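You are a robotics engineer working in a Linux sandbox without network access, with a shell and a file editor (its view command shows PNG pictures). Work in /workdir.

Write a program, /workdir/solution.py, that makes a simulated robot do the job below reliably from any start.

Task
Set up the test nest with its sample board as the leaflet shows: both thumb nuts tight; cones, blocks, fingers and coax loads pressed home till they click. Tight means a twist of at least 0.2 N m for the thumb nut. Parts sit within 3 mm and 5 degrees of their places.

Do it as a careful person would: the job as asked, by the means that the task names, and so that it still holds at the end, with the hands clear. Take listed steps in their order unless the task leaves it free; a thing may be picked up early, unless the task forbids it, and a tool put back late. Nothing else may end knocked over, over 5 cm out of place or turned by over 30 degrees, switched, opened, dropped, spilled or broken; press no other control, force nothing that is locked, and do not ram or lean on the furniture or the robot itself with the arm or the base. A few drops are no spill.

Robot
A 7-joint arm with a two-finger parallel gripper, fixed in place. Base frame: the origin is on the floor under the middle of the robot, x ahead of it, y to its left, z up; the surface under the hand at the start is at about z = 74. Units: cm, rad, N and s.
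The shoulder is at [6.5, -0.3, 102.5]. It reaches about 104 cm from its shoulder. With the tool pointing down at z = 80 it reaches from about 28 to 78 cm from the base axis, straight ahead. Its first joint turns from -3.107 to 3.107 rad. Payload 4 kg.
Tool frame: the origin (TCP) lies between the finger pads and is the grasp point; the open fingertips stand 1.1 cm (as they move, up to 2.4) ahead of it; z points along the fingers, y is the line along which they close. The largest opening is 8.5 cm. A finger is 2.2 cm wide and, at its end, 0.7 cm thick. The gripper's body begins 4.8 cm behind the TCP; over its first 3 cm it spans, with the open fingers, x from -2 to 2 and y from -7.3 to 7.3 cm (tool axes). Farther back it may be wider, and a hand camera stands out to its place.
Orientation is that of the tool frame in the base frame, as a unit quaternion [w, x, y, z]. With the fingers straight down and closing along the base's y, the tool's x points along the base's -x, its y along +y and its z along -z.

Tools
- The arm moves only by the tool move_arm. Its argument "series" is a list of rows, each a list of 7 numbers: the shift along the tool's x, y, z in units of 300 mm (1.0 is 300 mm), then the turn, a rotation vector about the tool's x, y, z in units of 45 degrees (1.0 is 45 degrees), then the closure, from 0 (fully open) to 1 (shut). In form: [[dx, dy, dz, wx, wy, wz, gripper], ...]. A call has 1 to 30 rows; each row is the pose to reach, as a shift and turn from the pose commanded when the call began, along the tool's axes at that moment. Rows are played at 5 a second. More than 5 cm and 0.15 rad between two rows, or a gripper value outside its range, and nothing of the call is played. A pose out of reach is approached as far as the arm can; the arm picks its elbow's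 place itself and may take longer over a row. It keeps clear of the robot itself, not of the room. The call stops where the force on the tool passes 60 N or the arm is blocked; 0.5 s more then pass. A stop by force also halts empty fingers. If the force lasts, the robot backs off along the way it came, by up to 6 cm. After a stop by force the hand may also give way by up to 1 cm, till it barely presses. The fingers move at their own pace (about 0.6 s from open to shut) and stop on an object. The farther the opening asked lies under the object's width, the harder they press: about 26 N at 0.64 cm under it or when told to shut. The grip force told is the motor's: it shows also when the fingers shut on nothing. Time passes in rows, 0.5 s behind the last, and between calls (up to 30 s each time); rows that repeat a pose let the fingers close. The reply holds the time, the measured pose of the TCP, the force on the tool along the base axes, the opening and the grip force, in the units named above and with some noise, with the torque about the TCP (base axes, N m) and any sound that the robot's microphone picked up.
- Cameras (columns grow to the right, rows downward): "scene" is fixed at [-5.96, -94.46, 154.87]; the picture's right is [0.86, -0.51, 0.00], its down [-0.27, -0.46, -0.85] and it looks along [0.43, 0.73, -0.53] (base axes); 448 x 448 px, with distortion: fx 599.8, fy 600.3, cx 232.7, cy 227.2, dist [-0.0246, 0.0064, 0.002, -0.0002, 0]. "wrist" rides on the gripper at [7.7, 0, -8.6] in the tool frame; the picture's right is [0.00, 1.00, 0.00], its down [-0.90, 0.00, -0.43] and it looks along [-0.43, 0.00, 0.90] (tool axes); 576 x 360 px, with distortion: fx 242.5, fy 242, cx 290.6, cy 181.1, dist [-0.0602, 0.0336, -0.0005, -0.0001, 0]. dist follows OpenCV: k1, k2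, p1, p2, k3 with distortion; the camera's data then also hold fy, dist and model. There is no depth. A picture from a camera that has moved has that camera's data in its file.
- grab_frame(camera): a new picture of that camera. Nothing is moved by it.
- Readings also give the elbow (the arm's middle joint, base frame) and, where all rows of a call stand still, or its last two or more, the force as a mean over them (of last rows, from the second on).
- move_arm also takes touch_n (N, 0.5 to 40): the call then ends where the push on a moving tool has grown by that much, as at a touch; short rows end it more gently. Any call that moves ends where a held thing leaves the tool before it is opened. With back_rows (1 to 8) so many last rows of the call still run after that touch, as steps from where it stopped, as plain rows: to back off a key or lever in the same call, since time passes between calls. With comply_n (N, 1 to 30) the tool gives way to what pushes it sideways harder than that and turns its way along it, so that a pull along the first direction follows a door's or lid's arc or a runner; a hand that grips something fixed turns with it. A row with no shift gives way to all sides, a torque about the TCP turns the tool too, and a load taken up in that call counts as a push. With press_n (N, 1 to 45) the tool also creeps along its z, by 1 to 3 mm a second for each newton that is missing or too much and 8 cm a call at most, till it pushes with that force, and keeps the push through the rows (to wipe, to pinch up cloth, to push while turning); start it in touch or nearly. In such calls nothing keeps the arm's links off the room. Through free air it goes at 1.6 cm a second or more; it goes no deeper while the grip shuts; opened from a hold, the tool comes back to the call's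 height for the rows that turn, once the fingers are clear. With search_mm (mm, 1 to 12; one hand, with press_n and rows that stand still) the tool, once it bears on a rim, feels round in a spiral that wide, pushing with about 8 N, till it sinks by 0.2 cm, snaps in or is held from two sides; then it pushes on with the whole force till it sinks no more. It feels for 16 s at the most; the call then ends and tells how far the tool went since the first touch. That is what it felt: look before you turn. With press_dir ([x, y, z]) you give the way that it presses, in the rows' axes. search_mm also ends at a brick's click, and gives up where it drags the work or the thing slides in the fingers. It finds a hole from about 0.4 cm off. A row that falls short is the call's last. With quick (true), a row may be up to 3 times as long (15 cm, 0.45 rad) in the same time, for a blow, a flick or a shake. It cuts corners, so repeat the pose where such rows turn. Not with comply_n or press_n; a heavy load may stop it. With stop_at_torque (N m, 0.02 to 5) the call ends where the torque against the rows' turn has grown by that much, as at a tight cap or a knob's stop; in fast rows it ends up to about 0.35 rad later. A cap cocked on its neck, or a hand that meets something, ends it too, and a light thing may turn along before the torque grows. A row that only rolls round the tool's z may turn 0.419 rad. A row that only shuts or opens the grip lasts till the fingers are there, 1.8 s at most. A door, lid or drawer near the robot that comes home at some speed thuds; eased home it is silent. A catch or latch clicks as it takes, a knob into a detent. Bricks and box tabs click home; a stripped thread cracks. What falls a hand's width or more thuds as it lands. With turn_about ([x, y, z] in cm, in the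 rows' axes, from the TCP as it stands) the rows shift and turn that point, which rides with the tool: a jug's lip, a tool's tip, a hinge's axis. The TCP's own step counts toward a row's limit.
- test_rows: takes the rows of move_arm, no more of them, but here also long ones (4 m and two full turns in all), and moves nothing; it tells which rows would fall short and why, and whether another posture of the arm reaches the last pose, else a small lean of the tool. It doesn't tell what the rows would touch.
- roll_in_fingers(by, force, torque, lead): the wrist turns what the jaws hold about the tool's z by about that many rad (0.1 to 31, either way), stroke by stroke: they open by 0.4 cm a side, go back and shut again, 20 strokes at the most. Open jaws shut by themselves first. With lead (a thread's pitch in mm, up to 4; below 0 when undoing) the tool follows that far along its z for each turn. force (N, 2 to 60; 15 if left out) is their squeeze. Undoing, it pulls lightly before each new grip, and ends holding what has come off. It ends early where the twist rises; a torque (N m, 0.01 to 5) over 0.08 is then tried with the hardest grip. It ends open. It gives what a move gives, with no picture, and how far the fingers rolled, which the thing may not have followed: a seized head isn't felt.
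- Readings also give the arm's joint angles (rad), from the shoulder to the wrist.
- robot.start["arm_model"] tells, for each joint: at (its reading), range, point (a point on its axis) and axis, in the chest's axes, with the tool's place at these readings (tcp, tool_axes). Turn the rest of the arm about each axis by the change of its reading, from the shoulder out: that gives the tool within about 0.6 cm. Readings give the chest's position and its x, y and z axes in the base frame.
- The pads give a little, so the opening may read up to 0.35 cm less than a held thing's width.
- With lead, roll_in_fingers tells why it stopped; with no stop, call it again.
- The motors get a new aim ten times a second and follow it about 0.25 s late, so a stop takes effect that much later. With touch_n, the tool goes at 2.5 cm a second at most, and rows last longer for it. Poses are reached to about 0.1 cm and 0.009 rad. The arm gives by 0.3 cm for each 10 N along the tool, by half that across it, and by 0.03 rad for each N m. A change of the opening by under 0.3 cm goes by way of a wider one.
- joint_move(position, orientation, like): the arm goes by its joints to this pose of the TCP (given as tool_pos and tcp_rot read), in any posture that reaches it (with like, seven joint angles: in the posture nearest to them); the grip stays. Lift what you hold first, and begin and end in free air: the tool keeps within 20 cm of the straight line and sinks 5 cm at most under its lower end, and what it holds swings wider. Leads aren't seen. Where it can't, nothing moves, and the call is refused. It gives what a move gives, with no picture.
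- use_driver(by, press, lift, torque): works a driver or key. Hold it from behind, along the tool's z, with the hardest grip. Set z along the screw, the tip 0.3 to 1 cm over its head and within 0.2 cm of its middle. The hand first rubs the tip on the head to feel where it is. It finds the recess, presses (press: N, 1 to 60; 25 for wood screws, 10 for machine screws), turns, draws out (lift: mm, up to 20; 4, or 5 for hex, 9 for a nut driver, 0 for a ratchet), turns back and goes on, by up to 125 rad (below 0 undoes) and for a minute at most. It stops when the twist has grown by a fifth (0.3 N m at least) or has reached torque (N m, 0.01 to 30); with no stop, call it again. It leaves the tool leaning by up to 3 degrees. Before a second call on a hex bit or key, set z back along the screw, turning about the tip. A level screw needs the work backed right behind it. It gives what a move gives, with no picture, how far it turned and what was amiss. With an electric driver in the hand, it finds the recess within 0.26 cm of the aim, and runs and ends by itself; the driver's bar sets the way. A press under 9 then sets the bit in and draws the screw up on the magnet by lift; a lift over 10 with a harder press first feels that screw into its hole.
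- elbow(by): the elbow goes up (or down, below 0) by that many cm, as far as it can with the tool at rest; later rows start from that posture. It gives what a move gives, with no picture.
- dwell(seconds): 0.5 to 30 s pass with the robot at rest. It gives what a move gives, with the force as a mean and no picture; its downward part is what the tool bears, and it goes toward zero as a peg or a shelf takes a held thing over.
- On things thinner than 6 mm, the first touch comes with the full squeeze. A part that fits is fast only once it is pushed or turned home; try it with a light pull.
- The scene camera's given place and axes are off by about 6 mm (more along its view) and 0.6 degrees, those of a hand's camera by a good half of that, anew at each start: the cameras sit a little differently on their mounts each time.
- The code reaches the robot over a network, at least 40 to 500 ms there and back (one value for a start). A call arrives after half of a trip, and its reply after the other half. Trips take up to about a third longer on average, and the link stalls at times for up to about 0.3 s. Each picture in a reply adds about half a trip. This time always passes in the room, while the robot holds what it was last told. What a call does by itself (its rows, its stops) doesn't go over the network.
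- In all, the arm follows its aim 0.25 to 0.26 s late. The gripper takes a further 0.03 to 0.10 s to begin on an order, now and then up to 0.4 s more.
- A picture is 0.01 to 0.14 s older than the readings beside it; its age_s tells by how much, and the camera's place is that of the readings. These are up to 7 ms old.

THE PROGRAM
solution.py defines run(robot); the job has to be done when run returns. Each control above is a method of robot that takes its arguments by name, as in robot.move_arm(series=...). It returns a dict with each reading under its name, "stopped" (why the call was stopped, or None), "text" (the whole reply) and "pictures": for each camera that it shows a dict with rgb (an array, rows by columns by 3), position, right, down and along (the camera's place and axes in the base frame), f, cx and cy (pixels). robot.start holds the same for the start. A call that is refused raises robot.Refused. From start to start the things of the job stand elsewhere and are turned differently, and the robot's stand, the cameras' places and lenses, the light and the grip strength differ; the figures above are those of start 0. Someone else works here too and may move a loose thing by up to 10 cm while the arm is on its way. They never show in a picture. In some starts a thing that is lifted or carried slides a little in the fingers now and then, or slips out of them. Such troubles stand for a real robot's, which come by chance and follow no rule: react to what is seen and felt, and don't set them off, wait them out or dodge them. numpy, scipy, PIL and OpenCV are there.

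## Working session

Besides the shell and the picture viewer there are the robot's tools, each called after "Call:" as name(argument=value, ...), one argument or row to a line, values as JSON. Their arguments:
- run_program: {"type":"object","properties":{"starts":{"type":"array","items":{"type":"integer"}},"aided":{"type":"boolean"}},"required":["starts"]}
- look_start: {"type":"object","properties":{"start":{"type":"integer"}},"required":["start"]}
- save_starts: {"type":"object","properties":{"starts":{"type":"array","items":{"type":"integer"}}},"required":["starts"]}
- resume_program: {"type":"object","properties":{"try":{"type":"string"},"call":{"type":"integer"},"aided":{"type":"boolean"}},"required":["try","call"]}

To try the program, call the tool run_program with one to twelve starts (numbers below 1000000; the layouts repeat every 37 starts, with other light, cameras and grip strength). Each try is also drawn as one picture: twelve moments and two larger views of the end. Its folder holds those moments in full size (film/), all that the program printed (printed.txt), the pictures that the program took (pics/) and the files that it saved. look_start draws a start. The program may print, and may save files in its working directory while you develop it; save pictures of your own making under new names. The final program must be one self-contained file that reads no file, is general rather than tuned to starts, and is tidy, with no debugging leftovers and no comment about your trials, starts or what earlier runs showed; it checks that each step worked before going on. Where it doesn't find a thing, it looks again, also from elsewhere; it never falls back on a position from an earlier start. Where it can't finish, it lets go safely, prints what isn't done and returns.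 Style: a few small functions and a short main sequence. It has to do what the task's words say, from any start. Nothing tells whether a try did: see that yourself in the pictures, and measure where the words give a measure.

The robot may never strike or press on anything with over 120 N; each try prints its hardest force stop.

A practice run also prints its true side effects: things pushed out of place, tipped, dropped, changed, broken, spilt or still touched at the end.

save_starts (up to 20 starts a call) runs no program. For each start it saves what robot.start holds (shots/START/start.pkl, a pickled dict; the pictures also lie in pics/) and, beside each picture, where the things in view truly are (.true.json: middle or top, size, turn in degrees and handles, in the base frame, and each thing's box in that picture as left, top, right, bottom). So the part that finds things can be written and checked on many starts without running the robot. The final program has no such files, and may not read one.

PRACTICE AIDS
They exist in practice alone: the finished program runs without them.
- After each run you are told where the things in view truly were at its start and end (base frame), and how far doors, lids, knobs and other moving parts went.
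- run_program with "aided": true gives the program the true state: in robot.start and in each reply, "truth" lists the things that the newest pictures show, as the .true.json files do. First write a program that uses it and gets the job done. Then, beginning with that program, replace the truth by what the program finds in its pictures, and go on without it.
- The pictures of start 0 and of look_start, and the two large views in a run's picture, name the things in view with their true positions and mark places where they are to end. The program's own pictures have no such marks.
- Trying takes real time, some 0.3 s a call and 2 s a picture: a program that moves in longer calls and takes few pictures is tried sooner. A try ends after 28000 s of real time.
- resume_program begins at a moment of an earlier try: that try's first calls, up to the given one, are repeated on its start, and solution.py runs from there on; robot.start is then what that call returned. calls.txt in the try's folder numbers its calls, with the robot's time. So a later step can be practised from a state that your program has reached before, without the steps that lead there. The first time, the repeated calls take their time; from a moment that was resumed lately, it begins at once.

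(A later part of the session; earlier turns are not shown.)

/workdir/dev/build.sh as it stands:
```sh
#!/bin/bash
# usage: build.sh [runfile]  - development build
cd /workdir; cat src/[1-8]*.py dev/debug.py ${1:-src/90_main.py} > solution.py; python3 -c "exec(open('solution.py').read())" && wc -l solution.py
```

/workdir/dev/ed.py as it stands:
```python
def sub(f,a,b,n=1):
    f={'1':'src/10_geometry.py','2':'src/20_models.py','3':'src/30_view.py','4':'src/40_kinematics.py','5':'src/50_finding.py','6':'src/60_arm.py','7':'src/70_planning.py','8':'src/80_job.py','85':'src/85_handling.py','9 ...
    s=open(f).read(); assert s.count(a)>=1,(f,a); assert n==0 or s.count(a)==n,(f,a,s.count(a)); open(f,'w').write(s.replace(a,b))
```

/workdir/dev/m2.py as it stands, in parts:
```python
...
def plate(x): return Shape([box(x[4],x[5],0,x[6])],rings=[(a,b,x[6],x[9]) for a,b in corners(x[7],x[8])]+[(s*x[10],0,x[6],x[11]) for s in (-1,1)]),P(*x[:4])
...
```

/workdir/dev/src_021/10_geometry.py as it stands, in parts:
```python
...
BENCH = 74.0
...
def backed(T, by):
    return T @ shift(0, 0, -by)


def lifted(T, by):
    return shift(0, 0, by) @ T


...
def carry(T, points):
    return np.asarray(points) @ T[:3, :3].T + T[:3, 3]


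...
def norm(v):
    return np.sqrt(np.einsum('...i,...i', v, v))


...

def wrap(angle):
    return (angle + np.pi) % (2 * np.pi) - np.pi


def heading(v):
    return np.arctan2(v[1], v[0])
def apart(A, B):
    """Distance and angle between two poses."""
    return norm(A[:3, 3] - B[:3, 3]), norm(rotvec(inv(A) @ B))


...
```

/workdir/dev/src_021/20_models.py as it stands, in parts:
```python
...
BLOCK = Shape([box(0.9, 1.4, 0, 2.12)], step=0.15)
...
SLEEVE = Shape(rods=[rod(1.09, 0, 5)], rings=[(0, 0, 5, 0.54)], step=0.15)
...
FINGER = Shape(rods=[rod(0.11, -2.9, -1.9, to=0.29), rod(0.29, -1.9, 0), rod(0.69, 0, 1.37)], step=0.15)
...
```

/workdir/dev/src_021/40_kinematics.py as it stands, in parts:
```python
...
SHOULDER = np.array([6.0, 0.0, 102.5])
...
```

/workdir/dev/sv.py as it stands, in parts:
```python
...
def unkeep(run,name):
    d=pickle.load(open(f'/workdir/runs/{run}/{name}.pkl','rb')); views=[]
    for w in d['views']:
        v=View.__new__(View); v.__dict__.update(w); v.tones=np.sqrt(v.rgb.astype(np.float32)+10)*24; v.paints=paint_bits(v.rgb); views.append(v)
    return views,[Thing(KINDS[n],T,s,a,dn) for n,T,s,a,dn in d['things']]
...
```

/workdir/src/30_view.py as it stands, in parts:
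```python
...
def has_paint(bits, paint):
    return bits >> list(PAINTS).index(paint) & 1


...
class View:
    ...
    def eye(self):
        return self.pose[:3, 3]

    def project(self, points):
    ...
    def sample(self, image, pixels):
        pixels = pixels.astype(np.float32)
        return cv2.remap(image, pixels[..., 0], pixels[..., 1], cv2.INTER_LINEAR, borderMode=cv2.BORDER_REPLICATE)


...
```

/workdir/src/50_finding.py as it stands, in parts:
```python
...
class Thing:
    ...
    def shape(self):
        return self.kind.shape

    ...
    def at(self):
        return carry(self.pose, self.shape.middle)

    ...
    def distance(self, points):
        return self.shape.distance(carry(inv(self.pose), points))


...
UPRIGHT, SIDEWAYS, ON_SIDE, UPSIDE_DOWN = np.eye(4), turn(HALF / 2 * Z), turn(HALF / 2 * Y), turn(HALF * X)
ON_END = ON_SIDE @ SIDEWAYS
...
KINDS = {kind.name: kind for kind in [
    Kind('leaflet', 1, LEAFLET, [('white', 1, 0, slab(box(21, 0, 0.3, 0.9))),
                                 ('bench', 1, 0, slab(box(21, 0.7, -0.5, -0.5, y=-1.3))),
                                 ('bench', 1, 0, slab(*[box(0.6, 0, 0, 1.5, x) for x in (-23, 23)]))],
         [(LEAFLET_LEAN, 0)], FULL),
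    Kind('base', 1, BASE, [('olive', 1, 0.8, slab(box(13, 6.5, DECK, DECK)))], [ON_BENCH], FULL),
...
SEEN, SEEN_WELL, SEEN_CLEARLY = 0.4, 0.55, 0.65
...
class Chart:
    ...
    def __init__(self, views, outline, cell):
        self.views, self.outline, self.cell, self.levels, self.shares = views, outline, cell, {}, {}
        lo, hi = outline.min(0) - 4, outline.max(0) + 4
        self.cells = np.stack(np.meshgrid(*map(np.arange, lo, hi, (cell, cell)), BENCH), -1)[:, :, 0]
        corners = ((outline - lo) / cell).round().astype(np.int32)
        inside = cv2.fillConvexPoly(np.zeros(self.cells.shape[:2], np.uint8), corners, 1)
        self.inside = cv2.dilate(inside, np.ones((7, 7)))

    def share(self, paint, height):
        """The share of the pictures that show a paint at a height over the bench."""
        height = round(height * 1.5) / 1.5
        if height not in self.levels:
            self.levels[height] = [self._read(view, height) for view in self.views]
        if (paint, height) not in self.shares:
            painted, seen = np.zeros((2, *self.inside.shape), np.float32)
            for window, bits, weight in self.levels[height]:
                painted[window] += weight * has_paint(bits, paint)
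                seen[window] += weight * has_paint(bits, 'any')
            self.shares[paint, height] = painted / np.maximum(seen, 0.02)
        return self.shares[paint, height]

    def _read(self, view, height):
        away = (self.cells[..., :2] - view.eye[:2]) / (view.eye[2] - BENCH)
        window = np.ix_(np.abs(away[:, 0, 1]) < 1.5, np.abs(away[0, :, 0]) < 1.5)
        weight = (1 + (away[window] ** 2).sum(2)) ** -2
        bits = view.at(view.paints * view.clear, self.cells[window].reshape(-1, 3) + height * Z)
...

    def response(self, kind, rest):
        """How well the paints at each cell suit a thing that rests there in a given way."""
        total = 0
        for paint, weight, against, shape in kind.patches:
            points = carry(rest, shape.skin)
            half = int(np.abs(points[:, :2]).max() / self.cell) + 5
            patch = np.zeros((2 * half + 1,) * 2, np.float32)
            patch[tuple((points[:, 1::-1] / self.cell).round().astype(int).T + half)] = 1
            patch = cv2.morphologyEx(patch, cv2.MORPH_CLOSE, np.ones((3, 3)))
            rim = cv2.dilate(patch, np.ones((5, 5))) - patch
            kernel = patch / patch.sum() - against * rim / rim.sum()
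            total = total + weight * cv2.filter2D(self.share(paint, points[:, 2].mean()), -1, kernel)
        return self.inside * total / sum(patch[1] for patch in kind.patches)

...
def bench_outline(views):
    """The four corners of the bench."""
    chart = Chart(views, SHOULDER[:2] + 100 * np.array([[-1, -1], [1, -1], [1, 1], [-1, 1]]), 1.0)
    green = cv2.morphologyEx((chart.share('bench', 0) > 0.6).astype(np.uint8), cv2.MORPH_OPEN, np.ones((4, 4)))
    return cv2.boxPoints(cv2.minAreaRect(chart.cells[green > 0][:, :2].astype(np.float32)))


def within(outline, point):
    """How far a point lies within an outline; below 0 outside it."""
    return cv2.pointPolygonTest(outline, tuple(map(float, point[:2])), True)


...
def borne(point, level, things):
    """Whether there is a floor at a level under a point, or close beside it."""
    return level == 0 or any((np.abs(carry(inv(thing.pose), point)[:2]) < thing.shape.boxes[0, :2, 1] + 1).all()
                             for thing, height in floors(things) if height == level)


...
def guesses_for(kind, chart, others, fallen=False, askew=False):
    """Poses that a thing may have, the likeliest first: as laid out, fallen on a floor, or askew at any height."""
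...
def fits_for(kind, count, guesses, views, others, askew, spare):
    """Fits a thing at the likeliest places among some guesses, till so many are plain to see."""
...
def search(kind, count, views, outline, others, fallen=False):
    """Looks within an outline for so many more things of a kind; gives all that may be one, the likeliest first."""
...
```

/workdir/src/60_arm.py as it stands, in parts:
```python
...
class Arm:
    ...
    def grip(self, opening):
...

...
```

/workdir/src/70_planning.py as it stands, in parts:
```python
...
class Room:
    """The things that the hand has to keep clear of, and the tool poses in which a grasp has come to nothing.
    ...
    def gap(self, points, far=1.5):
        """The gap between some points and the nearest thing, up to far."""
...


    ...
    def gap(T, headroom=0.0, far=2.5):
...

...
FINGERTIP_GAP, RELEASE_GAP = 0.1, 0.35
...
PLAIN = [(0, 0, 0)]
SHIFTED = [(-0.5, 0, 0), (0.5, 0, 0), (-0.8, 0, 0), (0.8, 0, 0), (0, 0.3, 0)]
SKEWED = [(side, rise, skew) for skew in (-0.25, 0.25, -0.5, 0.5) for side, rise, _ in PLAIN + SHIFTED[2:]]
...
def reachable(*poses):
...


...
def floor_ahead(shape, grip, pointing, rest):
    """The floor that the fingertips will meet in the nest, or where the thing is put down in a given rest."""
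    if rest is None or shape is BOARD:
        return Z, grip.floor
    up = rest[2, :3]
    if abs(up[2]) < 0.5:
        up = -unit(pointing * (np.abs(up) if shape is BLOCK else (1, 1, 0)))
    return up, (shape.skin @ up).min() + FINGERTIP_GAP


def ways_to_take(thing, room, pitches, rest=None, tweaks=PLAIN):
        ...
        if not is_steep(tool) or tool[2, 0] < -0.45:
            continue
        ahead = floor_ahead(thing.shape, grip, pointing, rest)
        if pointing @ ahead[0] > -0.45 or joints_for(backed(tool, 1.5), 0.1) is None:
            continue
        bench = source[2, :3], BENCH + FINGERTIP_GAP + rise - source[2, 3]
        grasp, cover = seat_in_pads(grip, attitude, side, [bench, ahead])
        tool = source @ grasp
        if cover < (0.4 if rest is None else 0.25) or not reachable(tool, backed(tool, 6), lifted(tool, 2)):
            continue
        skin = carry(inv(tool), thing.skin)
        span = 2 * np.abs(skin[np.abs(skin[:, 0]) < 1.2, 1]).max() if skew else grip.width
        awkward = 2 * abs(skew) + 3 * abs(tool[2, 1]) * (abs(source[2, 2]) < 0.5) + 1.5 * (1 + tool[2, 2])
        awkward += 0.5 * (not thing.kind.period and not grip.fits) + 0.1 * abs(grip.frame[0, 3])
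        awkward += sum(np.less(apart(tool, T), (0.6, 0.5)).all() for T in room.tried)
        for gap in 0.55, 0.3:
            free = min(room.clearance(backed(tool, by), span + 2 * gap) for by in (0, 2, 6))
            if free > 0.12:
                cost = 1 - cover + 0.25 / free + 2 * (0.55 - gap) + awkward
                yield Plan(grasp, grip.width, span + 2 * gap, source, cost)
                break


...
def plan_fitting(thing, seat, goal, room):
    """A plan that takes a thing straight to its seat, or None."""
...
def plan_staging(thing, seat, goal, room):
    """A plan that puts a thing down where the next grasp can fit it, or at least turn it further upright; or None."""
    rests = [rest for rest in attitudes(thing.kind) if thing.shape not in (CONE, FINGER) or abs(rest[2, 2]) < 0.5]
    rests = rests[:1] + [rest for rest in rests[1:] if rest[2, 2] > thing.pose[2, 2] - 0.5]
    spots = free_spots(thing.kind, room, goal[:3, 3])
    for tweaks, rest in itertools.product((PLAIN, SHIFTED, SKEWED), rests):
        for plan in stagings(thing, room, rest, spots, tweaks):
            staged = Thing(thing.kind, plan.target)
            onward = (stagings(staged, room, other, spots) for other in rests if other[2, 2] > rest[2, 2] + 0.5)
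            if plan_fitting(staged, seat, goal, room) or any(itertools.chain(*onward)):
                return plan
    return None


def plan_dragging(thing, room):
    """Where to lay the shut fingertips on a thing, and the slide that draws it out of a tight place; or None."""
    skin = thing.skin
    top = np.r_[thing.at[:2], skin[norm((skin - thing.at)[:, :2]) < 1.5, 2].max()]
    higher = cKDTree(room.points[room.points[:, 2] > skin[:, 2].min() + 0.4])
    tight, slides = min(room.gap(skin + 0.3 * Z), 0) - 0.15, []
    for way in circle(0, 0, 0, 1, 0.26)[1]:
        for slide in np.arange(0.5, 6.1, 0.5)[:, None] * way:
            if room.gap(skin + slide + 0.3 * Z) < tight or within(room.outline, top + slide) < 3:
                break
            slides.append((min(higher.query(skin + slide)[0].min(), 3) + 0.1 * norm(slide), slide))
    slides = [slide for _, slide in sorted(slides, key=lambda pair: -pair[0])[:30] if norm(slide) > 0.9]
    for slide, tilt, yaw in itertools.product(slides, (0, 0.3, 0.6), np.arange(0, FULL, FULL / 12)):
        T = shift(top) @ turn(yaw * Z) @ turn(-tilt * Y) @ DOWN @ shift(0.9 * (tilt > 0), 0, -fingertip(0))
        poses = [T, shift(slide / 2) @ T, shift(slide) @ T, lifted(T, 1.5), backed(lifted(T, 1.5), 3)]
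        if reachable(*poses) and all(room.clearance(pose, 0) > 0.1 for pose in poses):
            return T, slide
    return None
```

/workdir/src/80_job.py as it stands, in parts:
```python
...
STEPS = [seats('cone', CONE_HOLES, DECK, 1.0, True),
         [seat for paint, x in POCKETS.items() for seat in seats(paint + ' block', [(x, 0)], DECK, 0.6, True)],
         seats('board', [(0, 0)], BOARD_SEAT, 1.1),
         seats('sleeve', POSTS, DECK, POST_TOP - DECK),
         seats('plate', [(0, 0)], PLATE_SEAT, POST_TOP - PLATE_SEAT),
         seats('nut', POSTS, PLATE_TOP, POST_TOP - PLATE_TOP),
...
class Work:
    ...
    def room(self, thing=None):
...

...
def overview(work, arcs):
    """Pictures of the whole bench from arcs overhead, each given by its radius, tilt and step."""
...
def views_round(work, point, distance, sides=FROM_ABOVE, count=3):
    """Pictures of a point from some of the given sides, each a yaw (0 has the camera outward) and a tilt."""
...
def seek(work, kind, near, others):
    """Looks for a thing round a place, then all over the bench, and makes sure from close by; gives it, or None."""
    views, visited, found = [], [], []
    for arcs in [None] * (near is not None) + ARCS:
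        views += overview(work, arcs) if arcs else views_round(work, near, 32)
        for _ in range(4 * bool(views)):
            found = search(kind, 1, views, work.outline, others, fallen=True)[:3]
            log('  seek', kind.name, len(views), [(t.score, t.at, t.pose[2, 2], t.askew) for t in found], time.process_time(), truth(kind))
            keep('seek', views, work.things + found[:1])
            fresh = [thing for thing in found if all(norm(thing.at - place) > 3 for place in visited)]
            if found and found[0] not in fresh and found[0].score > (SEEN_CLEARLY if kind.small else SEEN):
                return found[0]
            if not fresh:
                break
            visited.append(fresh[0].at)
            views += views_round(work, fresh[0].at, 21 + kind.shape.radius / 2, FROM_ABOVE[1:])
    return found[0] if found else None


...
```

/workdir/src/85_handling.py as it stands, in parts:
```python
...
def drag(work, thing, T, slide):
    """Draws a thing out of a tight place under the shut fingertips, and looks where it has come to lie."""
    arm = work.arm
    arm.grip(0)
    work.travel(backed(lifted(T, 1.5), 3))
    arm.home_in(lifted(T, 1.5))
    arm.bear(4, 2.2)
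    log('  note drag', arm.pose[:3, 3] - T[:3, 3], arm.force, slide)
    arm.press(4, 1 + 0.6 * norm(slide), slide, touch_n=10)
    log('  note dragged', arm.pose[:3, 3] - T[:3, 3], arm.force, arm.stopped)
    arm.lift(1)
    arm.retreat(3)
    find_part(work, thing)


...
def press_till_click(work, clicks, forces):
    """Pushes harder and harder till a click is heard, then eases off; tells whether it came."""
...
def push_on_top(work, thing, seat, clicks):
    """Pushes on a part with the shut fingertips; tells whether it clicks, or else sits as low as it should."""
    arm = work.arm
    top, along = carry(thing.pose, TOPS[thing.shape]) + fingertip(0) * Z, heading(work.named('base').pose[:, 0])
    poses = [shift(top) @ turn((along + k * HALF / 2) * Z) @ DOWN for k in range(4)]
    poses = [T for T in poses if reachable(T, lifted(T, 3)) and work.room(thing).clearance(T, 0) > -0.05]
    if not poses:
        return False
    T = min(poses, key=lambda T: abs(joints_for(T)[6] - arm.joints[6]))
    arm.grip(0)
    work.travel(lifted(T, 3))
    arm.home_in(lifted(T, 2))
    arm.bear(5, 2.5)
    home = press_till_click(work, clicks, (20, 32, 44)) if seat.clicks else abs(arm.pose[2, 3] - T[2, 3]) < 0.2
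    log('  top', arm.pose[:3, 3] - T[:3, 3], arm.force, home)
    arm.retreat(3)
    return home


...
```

```bash
cd /workdir && cp -r src dev/src_023 && cat > dev/t30.py <<'E'
exec(open('/workdir/dev/sv.py').read())
import resource
rss=lambda: resource.getrusage(resource.RUSAGE_SELF).ru_maxrss//1024
print('start',rss())
views,things=unkeep('023_start46','071_seek'); outline=bench_outline(unkeep('023_start46','001_survey')[0]); print(len(views),rss())
t0=time.time(); f=search(KINDS['sleeve'],1,views,outline,things[:-1],True); print([(t.score,t.at) for t in f],rss(),time.time()-t0)
E
python3 dev/t30.py; python3 - <<'E'
exec(open('dev/ed.py').read())
s=open('src/50_finding.py').read()
a=s.index("    def share(self"); b=s.index("    def response(")
s=s[:a]+'''    def share(self, paint, height):
        """The share of the pictures that show a paint at a height over the bench."""
        height = round(height * 1.5) / 1.5
        if (paint, height) not in self.shares:
            painted, seen = np.zeros((2, *self.inside.shape), np.float32)
            for view in self.views:
                away = (self.cells[..., :2] - view.eye[:2]) / (view.eye[2] - BENCH)
                window = np.ix_(np.abs(away[:, 0, 1]) < 1.5, np.abs(away[0, :, 0]) < 1.5)
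                weight = (1 + (away[window] ** 2).sum(2)) ** -2
                points = self.cells[window].reshape(-1, 3) + height * Z
                bits = view.at(view.paints * view.clear, points).reshape(weight.shape)
                painted[window] += weight * has_paint(bits, paint)
                seen[window] += weight * has_paint(bits, 'any')
            self.shares[paint, height] = painted / np.maximum(seen, 0.02)
        return self.shares[paint, height]

'''+s[b:]
open('src/50_finding.py','w').write(s)
sub('5',"self.views, self.outline, self.cell, self.levels, self.shares = views, outline, cell, {}, {}","self.views, self.outline, self.cell, self.shares = views, outline, cell, {}")
sub('8',"""        views += overview(work, arcs) if arcs else views_round(work, near, 32)
""","""        views += overview(work, arcs) if arcs else views_round(work, near, 32)
        enough = SEEN_CLEARLY if kind.shape is SLEEVE and not arcs else SEEN_WELL if kind.small else SEEN
""")
sub('8',"found[0].score > (SEEN_CLEARLY if kind.small else SEEN):","found[0].score > enough:")
sub('7',"""        if cover < (0.4 if rest is None else 0.25) or not reachable(tool, backed(tool, 6), lifted(tool, 2)):
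            continue
""","""        if cover < (0.4 if rest is None else 0.25) or not reachable(tool, backed(tool, 6), lifted(tool, 2)):
            continue
        repeats = sum(np.less(apart(tool, T), (0.6, 0.5)).all() for T in room.tried)
        if repeats > 1:
            continue
""")
sub('7',"""        awkward += 0.5 * (not thing.kind.period and not grip.fits) + 0.1 * abs(grip.frame[0, 3])
        awkward += sum(np.less(apart(tool, T), (0.6, 0.5)).all() for T in room.tried)
""","""        awkward += 0.5 * (not thing.kind.period and not grip.fits) + 0.1 * abs(grip.frame[0, 3]) + repeats
""")
sub('7',"itertools.product((PLAIN, SHIFTED, SKEWED), rests)","itertools.product([PLAIN, SHIFTED] + [SKEWED] * thing.kind.small, rests)")
sub('7',"""np.arange(0.5, 6.1, 0.5)[:, None] * way:""","""np.arange(0.5, 8.1, 0.5)[:, None] * way:""")
sub('7',"""            slides.append((min(higher.query(skin + slide)[0].min(), 3) + 0.1 * norm(slide), slide))
""","""            remote = max(0, abs(norm((top + slide - SHOULDER)[:2]) - 50) - 10)
            slides.append((min(higher.query(skin + slide)[0].min(), 3) + 0.1 * norm(slide) - 0.4 * remote, slide))
""")
sub('7','''draws it out of a tight place; or None."""''','''draws it to a handier place; or None."""''')
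sub('85','''    """Draws a thing out of a tight place under''','''    """Draws a thing from a tight or far place under''')
sub('85',"""    home = press_till_click(work, clicks, (20, 32, 44)) if seat.clicks else abs(arm.pose[2, 3] - T[2, 3]) < 0.2
""","""    clicked = seat.clicks and press_till_click(work, clicks, (20, 32, 44))
    home = clicked or abs(arm.pose[2, 3] - T[2, 3]) < (0.1 if seat.clicks else 0.2)
""")
E
python3 dev/t30.py; grep -h "^  top" runs/02[123]_start*/log.txt | python3 -c "
import sys,re
import numpy as np
z=[(float(re.findall(r'-?\d+\.\d*',l)[2]),l.split()[-1]) for l in sys.stdin]
print(len(z),np.percentile([a for a,b in z if b=='True'],[0,1,5,50,95,99,100]),[a for a,b in z if b!='True'])"
```

```text
start 83
19 234
[(0.6190234693748959, array([ 48.58, -15.81,  75.09]))] 300 55.89347195625305
start 83
19 235
[(0.6190234693748959, array([ 48.58, -15.81,  75.09]))] 235 53.928319692611694
146 [-0.04  -0.036 -0.03   0.02   0.04   0.05   0.08 ] [0.0, 0.02, 0.01, 0.02, 0.01]
```

```bash
cd /workdir && python3 dev/t29.py 023_start48/071 023_start48/073 023_start48/077 023_start46/054; cat > dev/t31.py <<'E'
# first plan for every loose part of a surveyed layout, in job order
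exec(open('/workdir/dev/sv.py').read())
seen=set()
for d in sorted(glob.glob('/workdir/runs/02[0-3]_start*')+glob.glob('/workdir/runs/019_start*'),reverse=True):
    run=os.path.basename(d); k=int(run.split('start')[1])%37
    if k in seen or k%2!=int(sys.argv[1]) or not os.path.exists(d+'/001_survey.pkl'): continue
    views,things=unkeep(run,'001_survey'); outline=bench_outline(views)
    if len(things)<24: continue
    seen.add(k); out=[]; t0=time.time()
    for seat in itertools.chain(*STEPS):
        host=next(t for t in things if t.kind.name==seat.host); goal=host.pose@seat.pose
        c=[t for t in things if t.kind is seat.kind and not t.done]; room=lambda t:Room([o for o in things if o is not t],outline)
        direct=sorted([(t,p) for t in c if (p:=plan_fitting(t,seat,goal,room(t)))],key=lambda a:a[1].cost)
        if direct: t=direct[0][0]
        else:
            for t in c:
                if p:=plan_staging(t,seat,goal,room(t)):
                    if not t.kind.small or p.cost>2.5: out.append(f'{t.kind.name}~{p.cost:.1f} pitch {np.degrees(np.arccos(-(p.source@p.grasp)[2,2])):.0f}')
                    break
            else:
                t=c[0]; dr=plan_dragging(t,room(t)); out.append(f'{t.kind.name} DRAG {dr and dr[1]} r={norm((t.at-SHOULDER)[:2]):.0f}')
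        t.pose,t.done=goal,True
    print(k,run,out,round(time.time()-t0),flush=True)
E
(python3 dev/t31.py 0 > /tmp/a0 2>&1 & python3 dev/t31.py 1 > /tmp/a1 2>&1; wait); cat /tmp/a0 /tmp/a1 | sort -n
```

```text
                                                             ~~~~~~~~~^~~~~~~~~~~~~~~~~~
                                                             ~~~~~~~~~^~~~~~~~~~~~~~~~~~
          ~~~~~~~~~~~~^^^^^^^^^^^^^^^^^^^^^
          ~~~~~~~~~~~~^^^^^^^^^^^^^^^^^^^^^
    for tweaks, rest in itertools.product([PLAIN, SHIFTED] + [SKEWED] * thing.kind.small, rests):
    for tweaks, rest in itertools.product([PLAIN, SHIFTED] + [SKEWED] * thing.kind.small, rests):
    if p:=plan_staging(t,seat,goal,room(t)):
    if p:=plan_staging(t,seat,goal,room(t)):
  File "/workdir/dev/t31.py", line 17, in <module>
  File "/workdir/dev/t31.py", line 17, in <module>
  File "/workdir/src/70_planning.py", line 314, in plan_staging
  File "/workdir/src/70_planning.py", line 314, in plan_staging
Traceback (most recent call last):
Traceback (most recent call last):
TypeError: can't multiply sequence by non-int of type 'numpy.bool'
TypeError: can't multiply sequence by non-int of type 'numpy.bool'Traceback (most recent call last):
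  File "/workdir/dev/t29.py", line 14, in <module>
    p=plan_fitting(thing,seat,goal,room) or plan_staging(thing,seat,goal,room)
                                            ~~~~~~~~~~~~^^^^^^^^^^^^^^^^^^^^^^
  File "/workdir/src/70_planning.py", line 314, in plan_staging
    for tweaks, rest in itertools.product([PLAIN, SHIFTED] + [SKEWED] * thing.kind.small, rests):
                                                             ~~~~~~~~~^~~~~~~~~~~~~~~~~~
TypeError: can't multiply sequence by non-int of type 'numpy.bool'
```

```bash
cd /workdir && python3 - <<'E'
exec(open('dev/ed.py').read())
sub('7',"itertools.product([PLAIN, SHIFTED] + [SKEWED] * thing.kind.small, rests)","itertools.product((PLAIN, SHIFTED, SKEWED) if thing.kind.small else (PLAIN, SHIFTED), rests)")
E
python3 dev/t29.py 023_start48/071 023_start48/073 023_start48/077 023_start46/054; (python3 dev/t31.py 0 > /tmp/a0 2>&1 & python3 dev/t31.py 1 > /tmp/a1 2>&1; wait); cat /tmp/a0 /tmp/a1 | sort -n
```

```text
023_start48/071 board 1.0 None 0 s
   drag [-14.84  54.12   0.57] (array([ 6.82, -4.19, -0.  ]), array([ 0.3 , -0.  , -0.96])) 2
023_start48/073 board 1.0 None 0 s
   drag [-20.74  54.3    0.57] (array([ 6.82, -4.19, -0.  ]), array([ 0.3 , -0.  , -0.96])) 2
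023_start48/077 board 1.0 None 0 s
   drag [-32.7   54.57   0.57] (array([ 6.82, -4.19, -0.  ]), array([ 0.56, -0.  , -0.83])) 2
023_start46/054 board 1.0 None 0 s
   drag [-29.96  38.55   0.57] (array([7.17, 3.55, 0.  ]), array([-0.15, -0.26, -0.96])) 2
Still running in the background as job /tmp/bash_jobs.1000/ce29acb960e3 (pid 8140).
```

```bash
cd /workdir; ls /tmp/bash_jobs.1000/ce29acb960e3; cat /tmp/bash_jobs.1000/ce29acb960e3/rc 2>/dev/null; cat /tmp/a0 /tmp/a1 | sort -n; pgrep -af t31
```

```text
pid
rc
stderr
stdout
waiter
0
1 023_start38 [] 131
2 019_start2 [] 66
3 023_start40 [] 66
4 019_start4 [] 68
5 023_start42 [] 83
6 019_start6 [] 66
7 023_start44 [] 71
8 019_start8 [] 64
9 023_start46 ['board DRAG [2.07 7.73 0.  ] r=77'] 71
10 019_start10 [] 66
11 023_start48 ['board DRAG [-6.93  4.    0.  ] r=72'] 79
12 019_start12 [] 75
13 023_start50 ['finger DRAG [-6.93  4.    0.  ] r=66'] 147
14 020_start14 [] 78
15 023_start52 [] 68
17 020_start17 ['finger DRAG [ 4.   -6.93  0.  ] r=61'] 141
18 020_start18 [] 77
19 020_start19 [] 66
21 020_start21 [] 56
22 023_start59 [] 69
23 020_start23 [] 61
24 020_start24 [] 78
25 021_start25 [] 70
26 023_start63 [] 96
27 021_start27 [] 69
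28 021_start28 [] 78
29 021_start29 [] 95
30 021_start30 [] 67
31 021_start31 [] 70
32 022_start32 [] 75
33 023_start70 [] 81
34 021_start34 [] 68
35 023_start72 [] 70
36 021_start36 [] 67
```

```bash
cd /workdir && cat > dev/t32.py <<'E'
exec(open('/workdir/dev/sv.py').read())
for run in sys.argv[1:]:
    views,things=unkeep(run,'001_survey'); outline=bench_outline(views); print(run,outline.round(0).tolist())
    for t in things:
        if t.kind.name=='finger':
            big=[o for o in things if not o.kind.small and o.kind.name not in('board','plate')]
            room=Room(big,outline)
            print(' ',t.at,t.pose[:3,2],t.askew,round(t.score,2),'wall',room.wall_places-t.at[:2]@room.walls,[(o.kind.name,o.distance(t.skin).min().round(1)) for o in big if o.distance(t.skin).min()<5])
E
python3 dev/t32.py 023_start50 020_start17; grep -n "finger\|drag" runs/023_start50/log.txt | cut -c1-130 | tail -12; grep "^finger" runs/020_start17/log.txt | cut -c1-80
```

```text
023_start50 [[35.0, -53.0], [104.0, -53.0], [104.0, 75.0], [35.0, 75.0]]
  [47.69 50.55 76.63] [-0. -0.  1.] False 0.79 wall [57.81 25.95] [('holder', np.float64(0.0))]
  [75.29 45.54 74.69] [ 0.98 -0.18 -0.  ] False 0.75 wall [30.21 30.96] []
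  [54.95 50.25 74.69] [-0.81  0.59 -0.  ] False 0.71 wall [50.55 26.25] [('holder', np.float64(3.9))]
  [35.27 45.55 74.69] [ 0.98 -0.21 -0.  ] False 0.66 wall [70.23 30.95] [('holder', np.float64(2.5))]
020_start17 [[30.0, -53.0], [100.0, -53.0], [100.0, 75.0], [30.0, 75.0]]
  [31.47 48.35 74.69] [-0.05  1.   -0.  ] False 0.76 wall [70.03 28.15] [('holder', np.float64(2.9))]
  [44.48 46.95 76.49] [ 0.17 -0.02  0.99] True 0.77 wall [57.02 29.55] [('holder', np.float64(-0.0))]
  [60.54 43.56 74.88] [-0.87 -0.49 -0.1 ] True 0.74 wall [40.96 32.94] []
  [33.51 20.56 74.69] [-0.93 -0.37 -0.  ] False 0.67 wall [67.99 55.94] []
454:  note drag [ 0.04  0.07 -0.01] [-0.2  0.   5. ] [6. 0. 0.]
455:  note dragged [ 6.07 -0.02 -3.19] [ 0.1  0.1 -0.3] None
456:  seek finger 3 [(np.float64(0.7452379290320064), array([48.58, 51.85, 75.13]), np.float64(-0.27026771666797456), True)] 1323.
458:  seek finger 6 [(np.float64(0.7168931666358218), array([48.56, 51.86, 75.15]), np.float64(-0.2753100364853504), True)] 1336.0
460:finger staging 1.56 0.00 up -0.28 0.00 t=4442.9 1339.42
461:  see finger 3 0.53 [0.06 0.05 0.2 ] 2.53
463:  see finger 1 0.49 [-0.13  0.03 -0.  ] 1.77
469:  seek finger 3 [(0.7381277603728538, array([59.43, 22.48, 74.69]), np.float64(7.282136000519498e-11), False)] 1344.34 ('TRUE'
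471:  seek finger 6 [(0.6701804897919365, array([59.43, 22.49, 74.69]), np.float64(7.225418629429902e-10), False)] 1349.92 ('TRUE'
473:finger direct 3.51 0.68 pitch 45.00 t=4596.4 1350.41
474:  see finger 1 0.65 [-0.03  0.06 -0.  ] 0.51
476:  see finger 1 0.64 [-0.01 -0.02 -0.  ] 0.21
```

```bash
cd /workdir && cat dev/at.py; ls runs/023_start50/*.pkl | tail -45 | head -12; sed -n 448,455p runs/023_start50/log.txt | cut -c1-120; tail -4 runs/020_start17/log.txt | cut -c1-200; S=4 W=300 python3 dev/at.py 023_start50/001 47.69,50.55,77 020_start17/001 44.48,46.95,77
```

```text
# usage: at.py run/name x,y,z [n] ... : crops of the n nearest views round a point, raw and with known things
exec(open('/workdir/dev/sv.py').read())
rows=[]; W=int(os.environ.get('W',240)); S=int(os.environ.get('S',3))
for a,p in zip(sys.argv[1::2],sys.argv[2::2]):
    run,n=a.split('/'); f=glob.glob(f'runs/{run}/{n}*.pkl')[0]; at=np.array(eval(p),float)
    views,things=unkeep(run,os.path.basename(f)[:-4])
    vs=sorted([v for v in views if v.shows(at[None])[0]],key=lambda v:norm(v.eye-at))[:4]
    it=[(t.shape,t.pose) for t in things if t.shape is not LEAFLET and norm(t.at-at)<t.shape.radius+8]
    rows.append(np.hstack([crop(v,draw(v,it*(i==4),S),at,W,W,S) for i,v in enumerate((vs*4)[:4]+vs[:1])]))
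cv2.imwrite('v/a.png',np.vstack(rows))
runs/023_start50/166_see.pkl
runs/023_start50/167_hold.pkl
runs/023_start50/168_seek.pkl
runs/023_start50/169_seek.pkl
runs/023_start50/170_see.pkl
runs/023_start50/171_see.pkl
runs/023_start50/172_see.pkl
runs/023_start50/173_hold.pkl
runs/023_start50/174_see.pkl
runs/023_start50/175_seek.pkl
runs/023_start50/176_seek.pkl
runs/023_start50/177_seek.pkl
  see plate 1 0.85 [ 0.01 -0.01  0.  ] 0.02
  [161_see]
  hold 0.74 2.35 [-0.18  0.05  0.33] [-0.15  4.4   0.18] 1.33
  [162_hold]
  bear [ 0.05 -0.03  0.55] [-0.3 -0.1  4.6] 1.33 ['heard: pop']
  top [ 0.03 -0.03  0.03] [-0.6 -0.7  0.6] True
  note drag [ 0.04  0.07 -0.01] [-0.2  0.   5. ] [6. 0. 0.]
  note dragged [ 6.07 -0.02 -3.19] [ 0.1  0.1 -0.3] None
  [100_seek]
  seek nut 36 [(np.float64(0.6590801838260203), array([83.49, 60.15, 75.26]), np.float64(-0.06326048818406194), True)] 531.04 ('TRUE', [([55.6, 21.3, 83.9], 0), ([83.4, 60.2, 75.3], 90)])
  [101_seek]
Hopeless there is no way to take the nut
```

View /workdir/v/a.png

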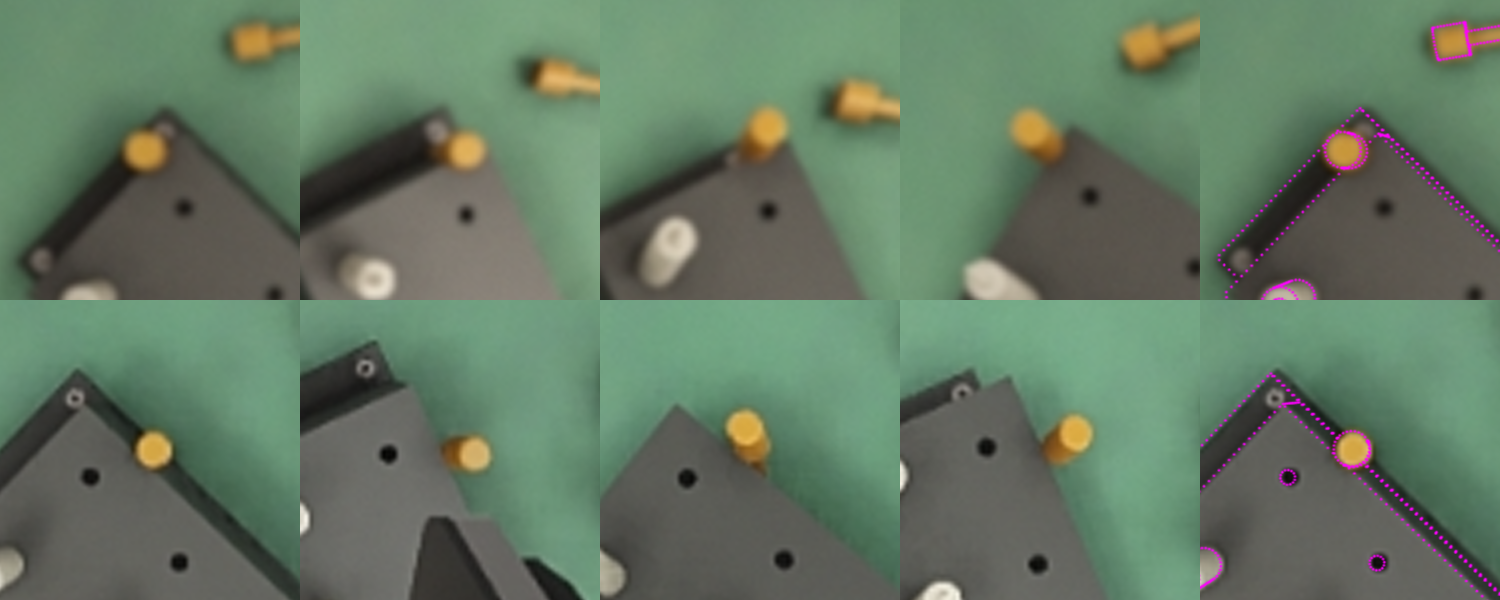

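```bash
cd /workdir && python3 - <<'E'
exec(open('dev/ed.py').read())
sub('7',"""        return Z, grip.floor
""","""        return Z, FINGERTIP_GAP if shape is FINGER and pointing[2] < -0.95 else grip.floor
""")
E
cat > dev/t33.py <<'E'
exec(open('/workdir/dev/sv.py').read())
for run in sys.argv[1:]:
    views,things=unkeep(run,'001_survey'); outline=bench_outline(views)
    for seat in itertools.chain(*STEPS[:6]):
        t=next(t for t in things if t.kind is seat.kind and not t.done); t.pose,t.done=things[0].pose@seat.pose,True
    t=next(t for t in things if t.kind.name=='finger' and t.pose[2,2]>0.8); plate=next(t for t in things if t.kind.name=='plate')
    for seat in STEPS[6]:
        p=plan_fitting(t,seat,plate.pose@seat.pose,Room([o for o in things if o is not t],outline)); print(run,p and (round(p.cost,2),p.short,p.grasp[:3,3],p.opening))
E
python3 dev/t33.py 023_start50 020_start17
cat > dev/final.sh <<'E'
#!/bin/bash
# final build: no debug lines
cd /workdir; cat src/[1-9]*.py | grep -vE '^\s*(log|keep|trace|state|summary)\(' > ${1:-solution.py}; python3 -c "exec(open('${1:-solution.py}').read())" && wc -l ${1:-solution.py}
E
chmod +x dev/final.sh; dev/final.sh /tmp/final.py; awk 'length>120{print FILENAME":"FNR": "$0}' /tmp/final.py; python3 -m pyflakes /tmp/final.py 2>&1 | head; python3 - <<'E'
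import ast,re
src=open('/tmp/final.py').read(); t=ast.parse(src)
names=[n.name for n in ast.walk(t) if isinstance(n,(ast.FunctionDef,ast.ClassDef))]+[x.id for n in t.body if isinstance(n,ast.Assign) for tg in n.targets for x in ast.walk(tg) if isinstance(x,ast.Name)]
print('once:',[n for n in names if len(re.findall(r'\b'+n+r'\b',src))<2])
import builtins
defined=set(names)|set(dir(builtins))|{a.arg for a in ast.walk(t) if isinstance(a,ast.arg)}|{n.id for n in ast.walk(t) if isinstance(n,ast.Name) and isinstance(n.ctx,ast.Store)}|{(a.asname or a.name) for a in ast.walk(t) if isinstance(a,ast.alias)}|{h.name for h in ast.walk(t) if isinstance(h,ast.ExceptHandler)}
print('undefined:',{n.id for n in ast.walk(t) if isinstance(n,ast.Name)}-defined)
print(sorted([(n.end_lineno-n.lineno+1,n.name) for n in ast.walk(t) if isinstance(n,ast.FunctionDef)])[-8:])
E
```

```text
023_start50 (np.float64(2.52), 0.0, array([0.  , 0.  , 2.58]), 2.48)
023_start50 (np.float64(2.52), 0.0, array([-0.  ,  0.  ,  2.58]), 2.48)
023_start50 (np.float64(2.52), 0.0, array([0.  , 0.  , 2.58]), 2.48)
023_start50 (np.float64(2.52), 0.0, array([0.  , 0.  , 2.58]), 2.48)
020_start17 (np.float64(2.39), 0.0, array([-0.  ,  0.  ,  2.58]), 2.48)
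020_start17 (np.float64(2.39), 0.0, array([-0.  ,  0.  ,  2.58]), 2.48)
020_start17 (np.float64(2.39), 0.0, array([-0.  ,  0.  ,  2.58]), 2.48)
020_start17 (np.float64(2.39), 0.0, array([-0.  ,  0.  ,  2.58]), 2.48)
1690 /tmp/final.py
/tmp/final.py:650:             left, pin, right = view.sample(view.tones, np.array([view.project(carry(T, pins + y * Y)) for y in (-0.3, 0, 0.3)]))
/tmp/final.py:701:     ways = {BLOCK: [ON_SIDE, ON_END, UPSIDE_DOWN], SLEEVE: [ON_SIDE]}.get(kind.shape, [ON_SIDE, UPSIDE_DOWN] if kind.small else [])
/tmp/final.py:711:                if within(chart.outline, at := carry(T, kind.shape.middle)) > -3 and (anywhere or borne(at, level, others))]
/tmp/final.py:757:             guesses, spare = guesses_for(kind, chart, others, fallen, askew), 3 if askew else 6 + 8 * fallen * kind.small
/tmp/final.py:898:         return min(gap, self.gap(tips, far), body[:, 2].min() - BENCH, (self.wall_places - body[:, :2] @ self.walls).min())
python3.13: No module named pyflakes
once: ['wrap', 'run']
undefined: set()
[(18, 'overview'), (19, 'plan_dragging'), (20, 'fit'), (20, 'fit_part'), (22, 'close_in'), (23, 'calibrate'), (26, 'route'), (32, 'ways_to_take')]
```

```bash
cd /workdir && python3 - <<'E'
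exec(open('dev/ed.py').read())
sub('1','''def wrap(angle):
    return (angle + np.pi) % (2 * np.pi) - np.pi


''','')
sub('5','''            left, pin, right = view.sample(view.tones, np.array([view.project(carry(T, pins + y * Y)) for y in (-0.3, 0, 0.3)]))
''','''            pixels = np.array([view.project(carry(T, pins + y * Y)) for y in (-0.3, 0, 0.3)])
            left, pin, right = view.sample(view.tones, pixels)
''')
sub('5','''    ways = {BLOCK: [ON_SIDE, ON_END, UPSIDE_DOWN], SLEEVE: [ON_SIDE]}.get(kind.shape, [ON_SIDE, UPSIDE_DOWN] if kind.small else [])
''','''    ways = [ON_SIDE, UPSIDE_DOWN] if kind.small else []
    ways = {BLOCK: [ON_SIDE, ON_END, UPSIDE_DOWN], SLEEVE: [ON_SIDE]}.get(kind.shape, ways)
''')
sub('5','''               if within(chart.outline, at := carry(T, kind.shape.middle)) > -3 and (anywhere or borne(at, level, others))]
''','''               if within(chart.outline, at := carry(T, kind.shape.middle)) > -3
               and (anywhere or borne(at, level, others))]
''')
sub('5','''            guesses, spare = guesses_for(kind, chart, others, fallen, askew), 3 if askew else 6 + 8 * fallen * kind.small
            fits += fits_for(kind, count, guesses, views, others, askew, spare)
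''','''            guesses = guesses_for(kind, chart, others, fallen, askew)
            spare = 3 if askew else 14 if fallen and kind.small else 6
            fits += fits_for(kind, count, guesses, views, others, askew, spare)
''')
sub('7','''        return min(gap, self.gap(tips, far), body[:, 2].min() - BENCH, (self.wall_places - body[:, :2] @ self.walls).min())
''','''        to_walls = (self.wall_places - body[:, :2] @ self.walls).min()
        return min(gap, self.gap(tips, far), body[:, 2].min() - BENCH, to_walls)
''')
E
dev/final.sh /tmp/final.py; awk 'length>120{print FNR": "$0}' /tmp/final.py; dev/build.sh; cp -r src dev/src_024
```

```text
1691 /tmp/final.py
1758 solution.py
```

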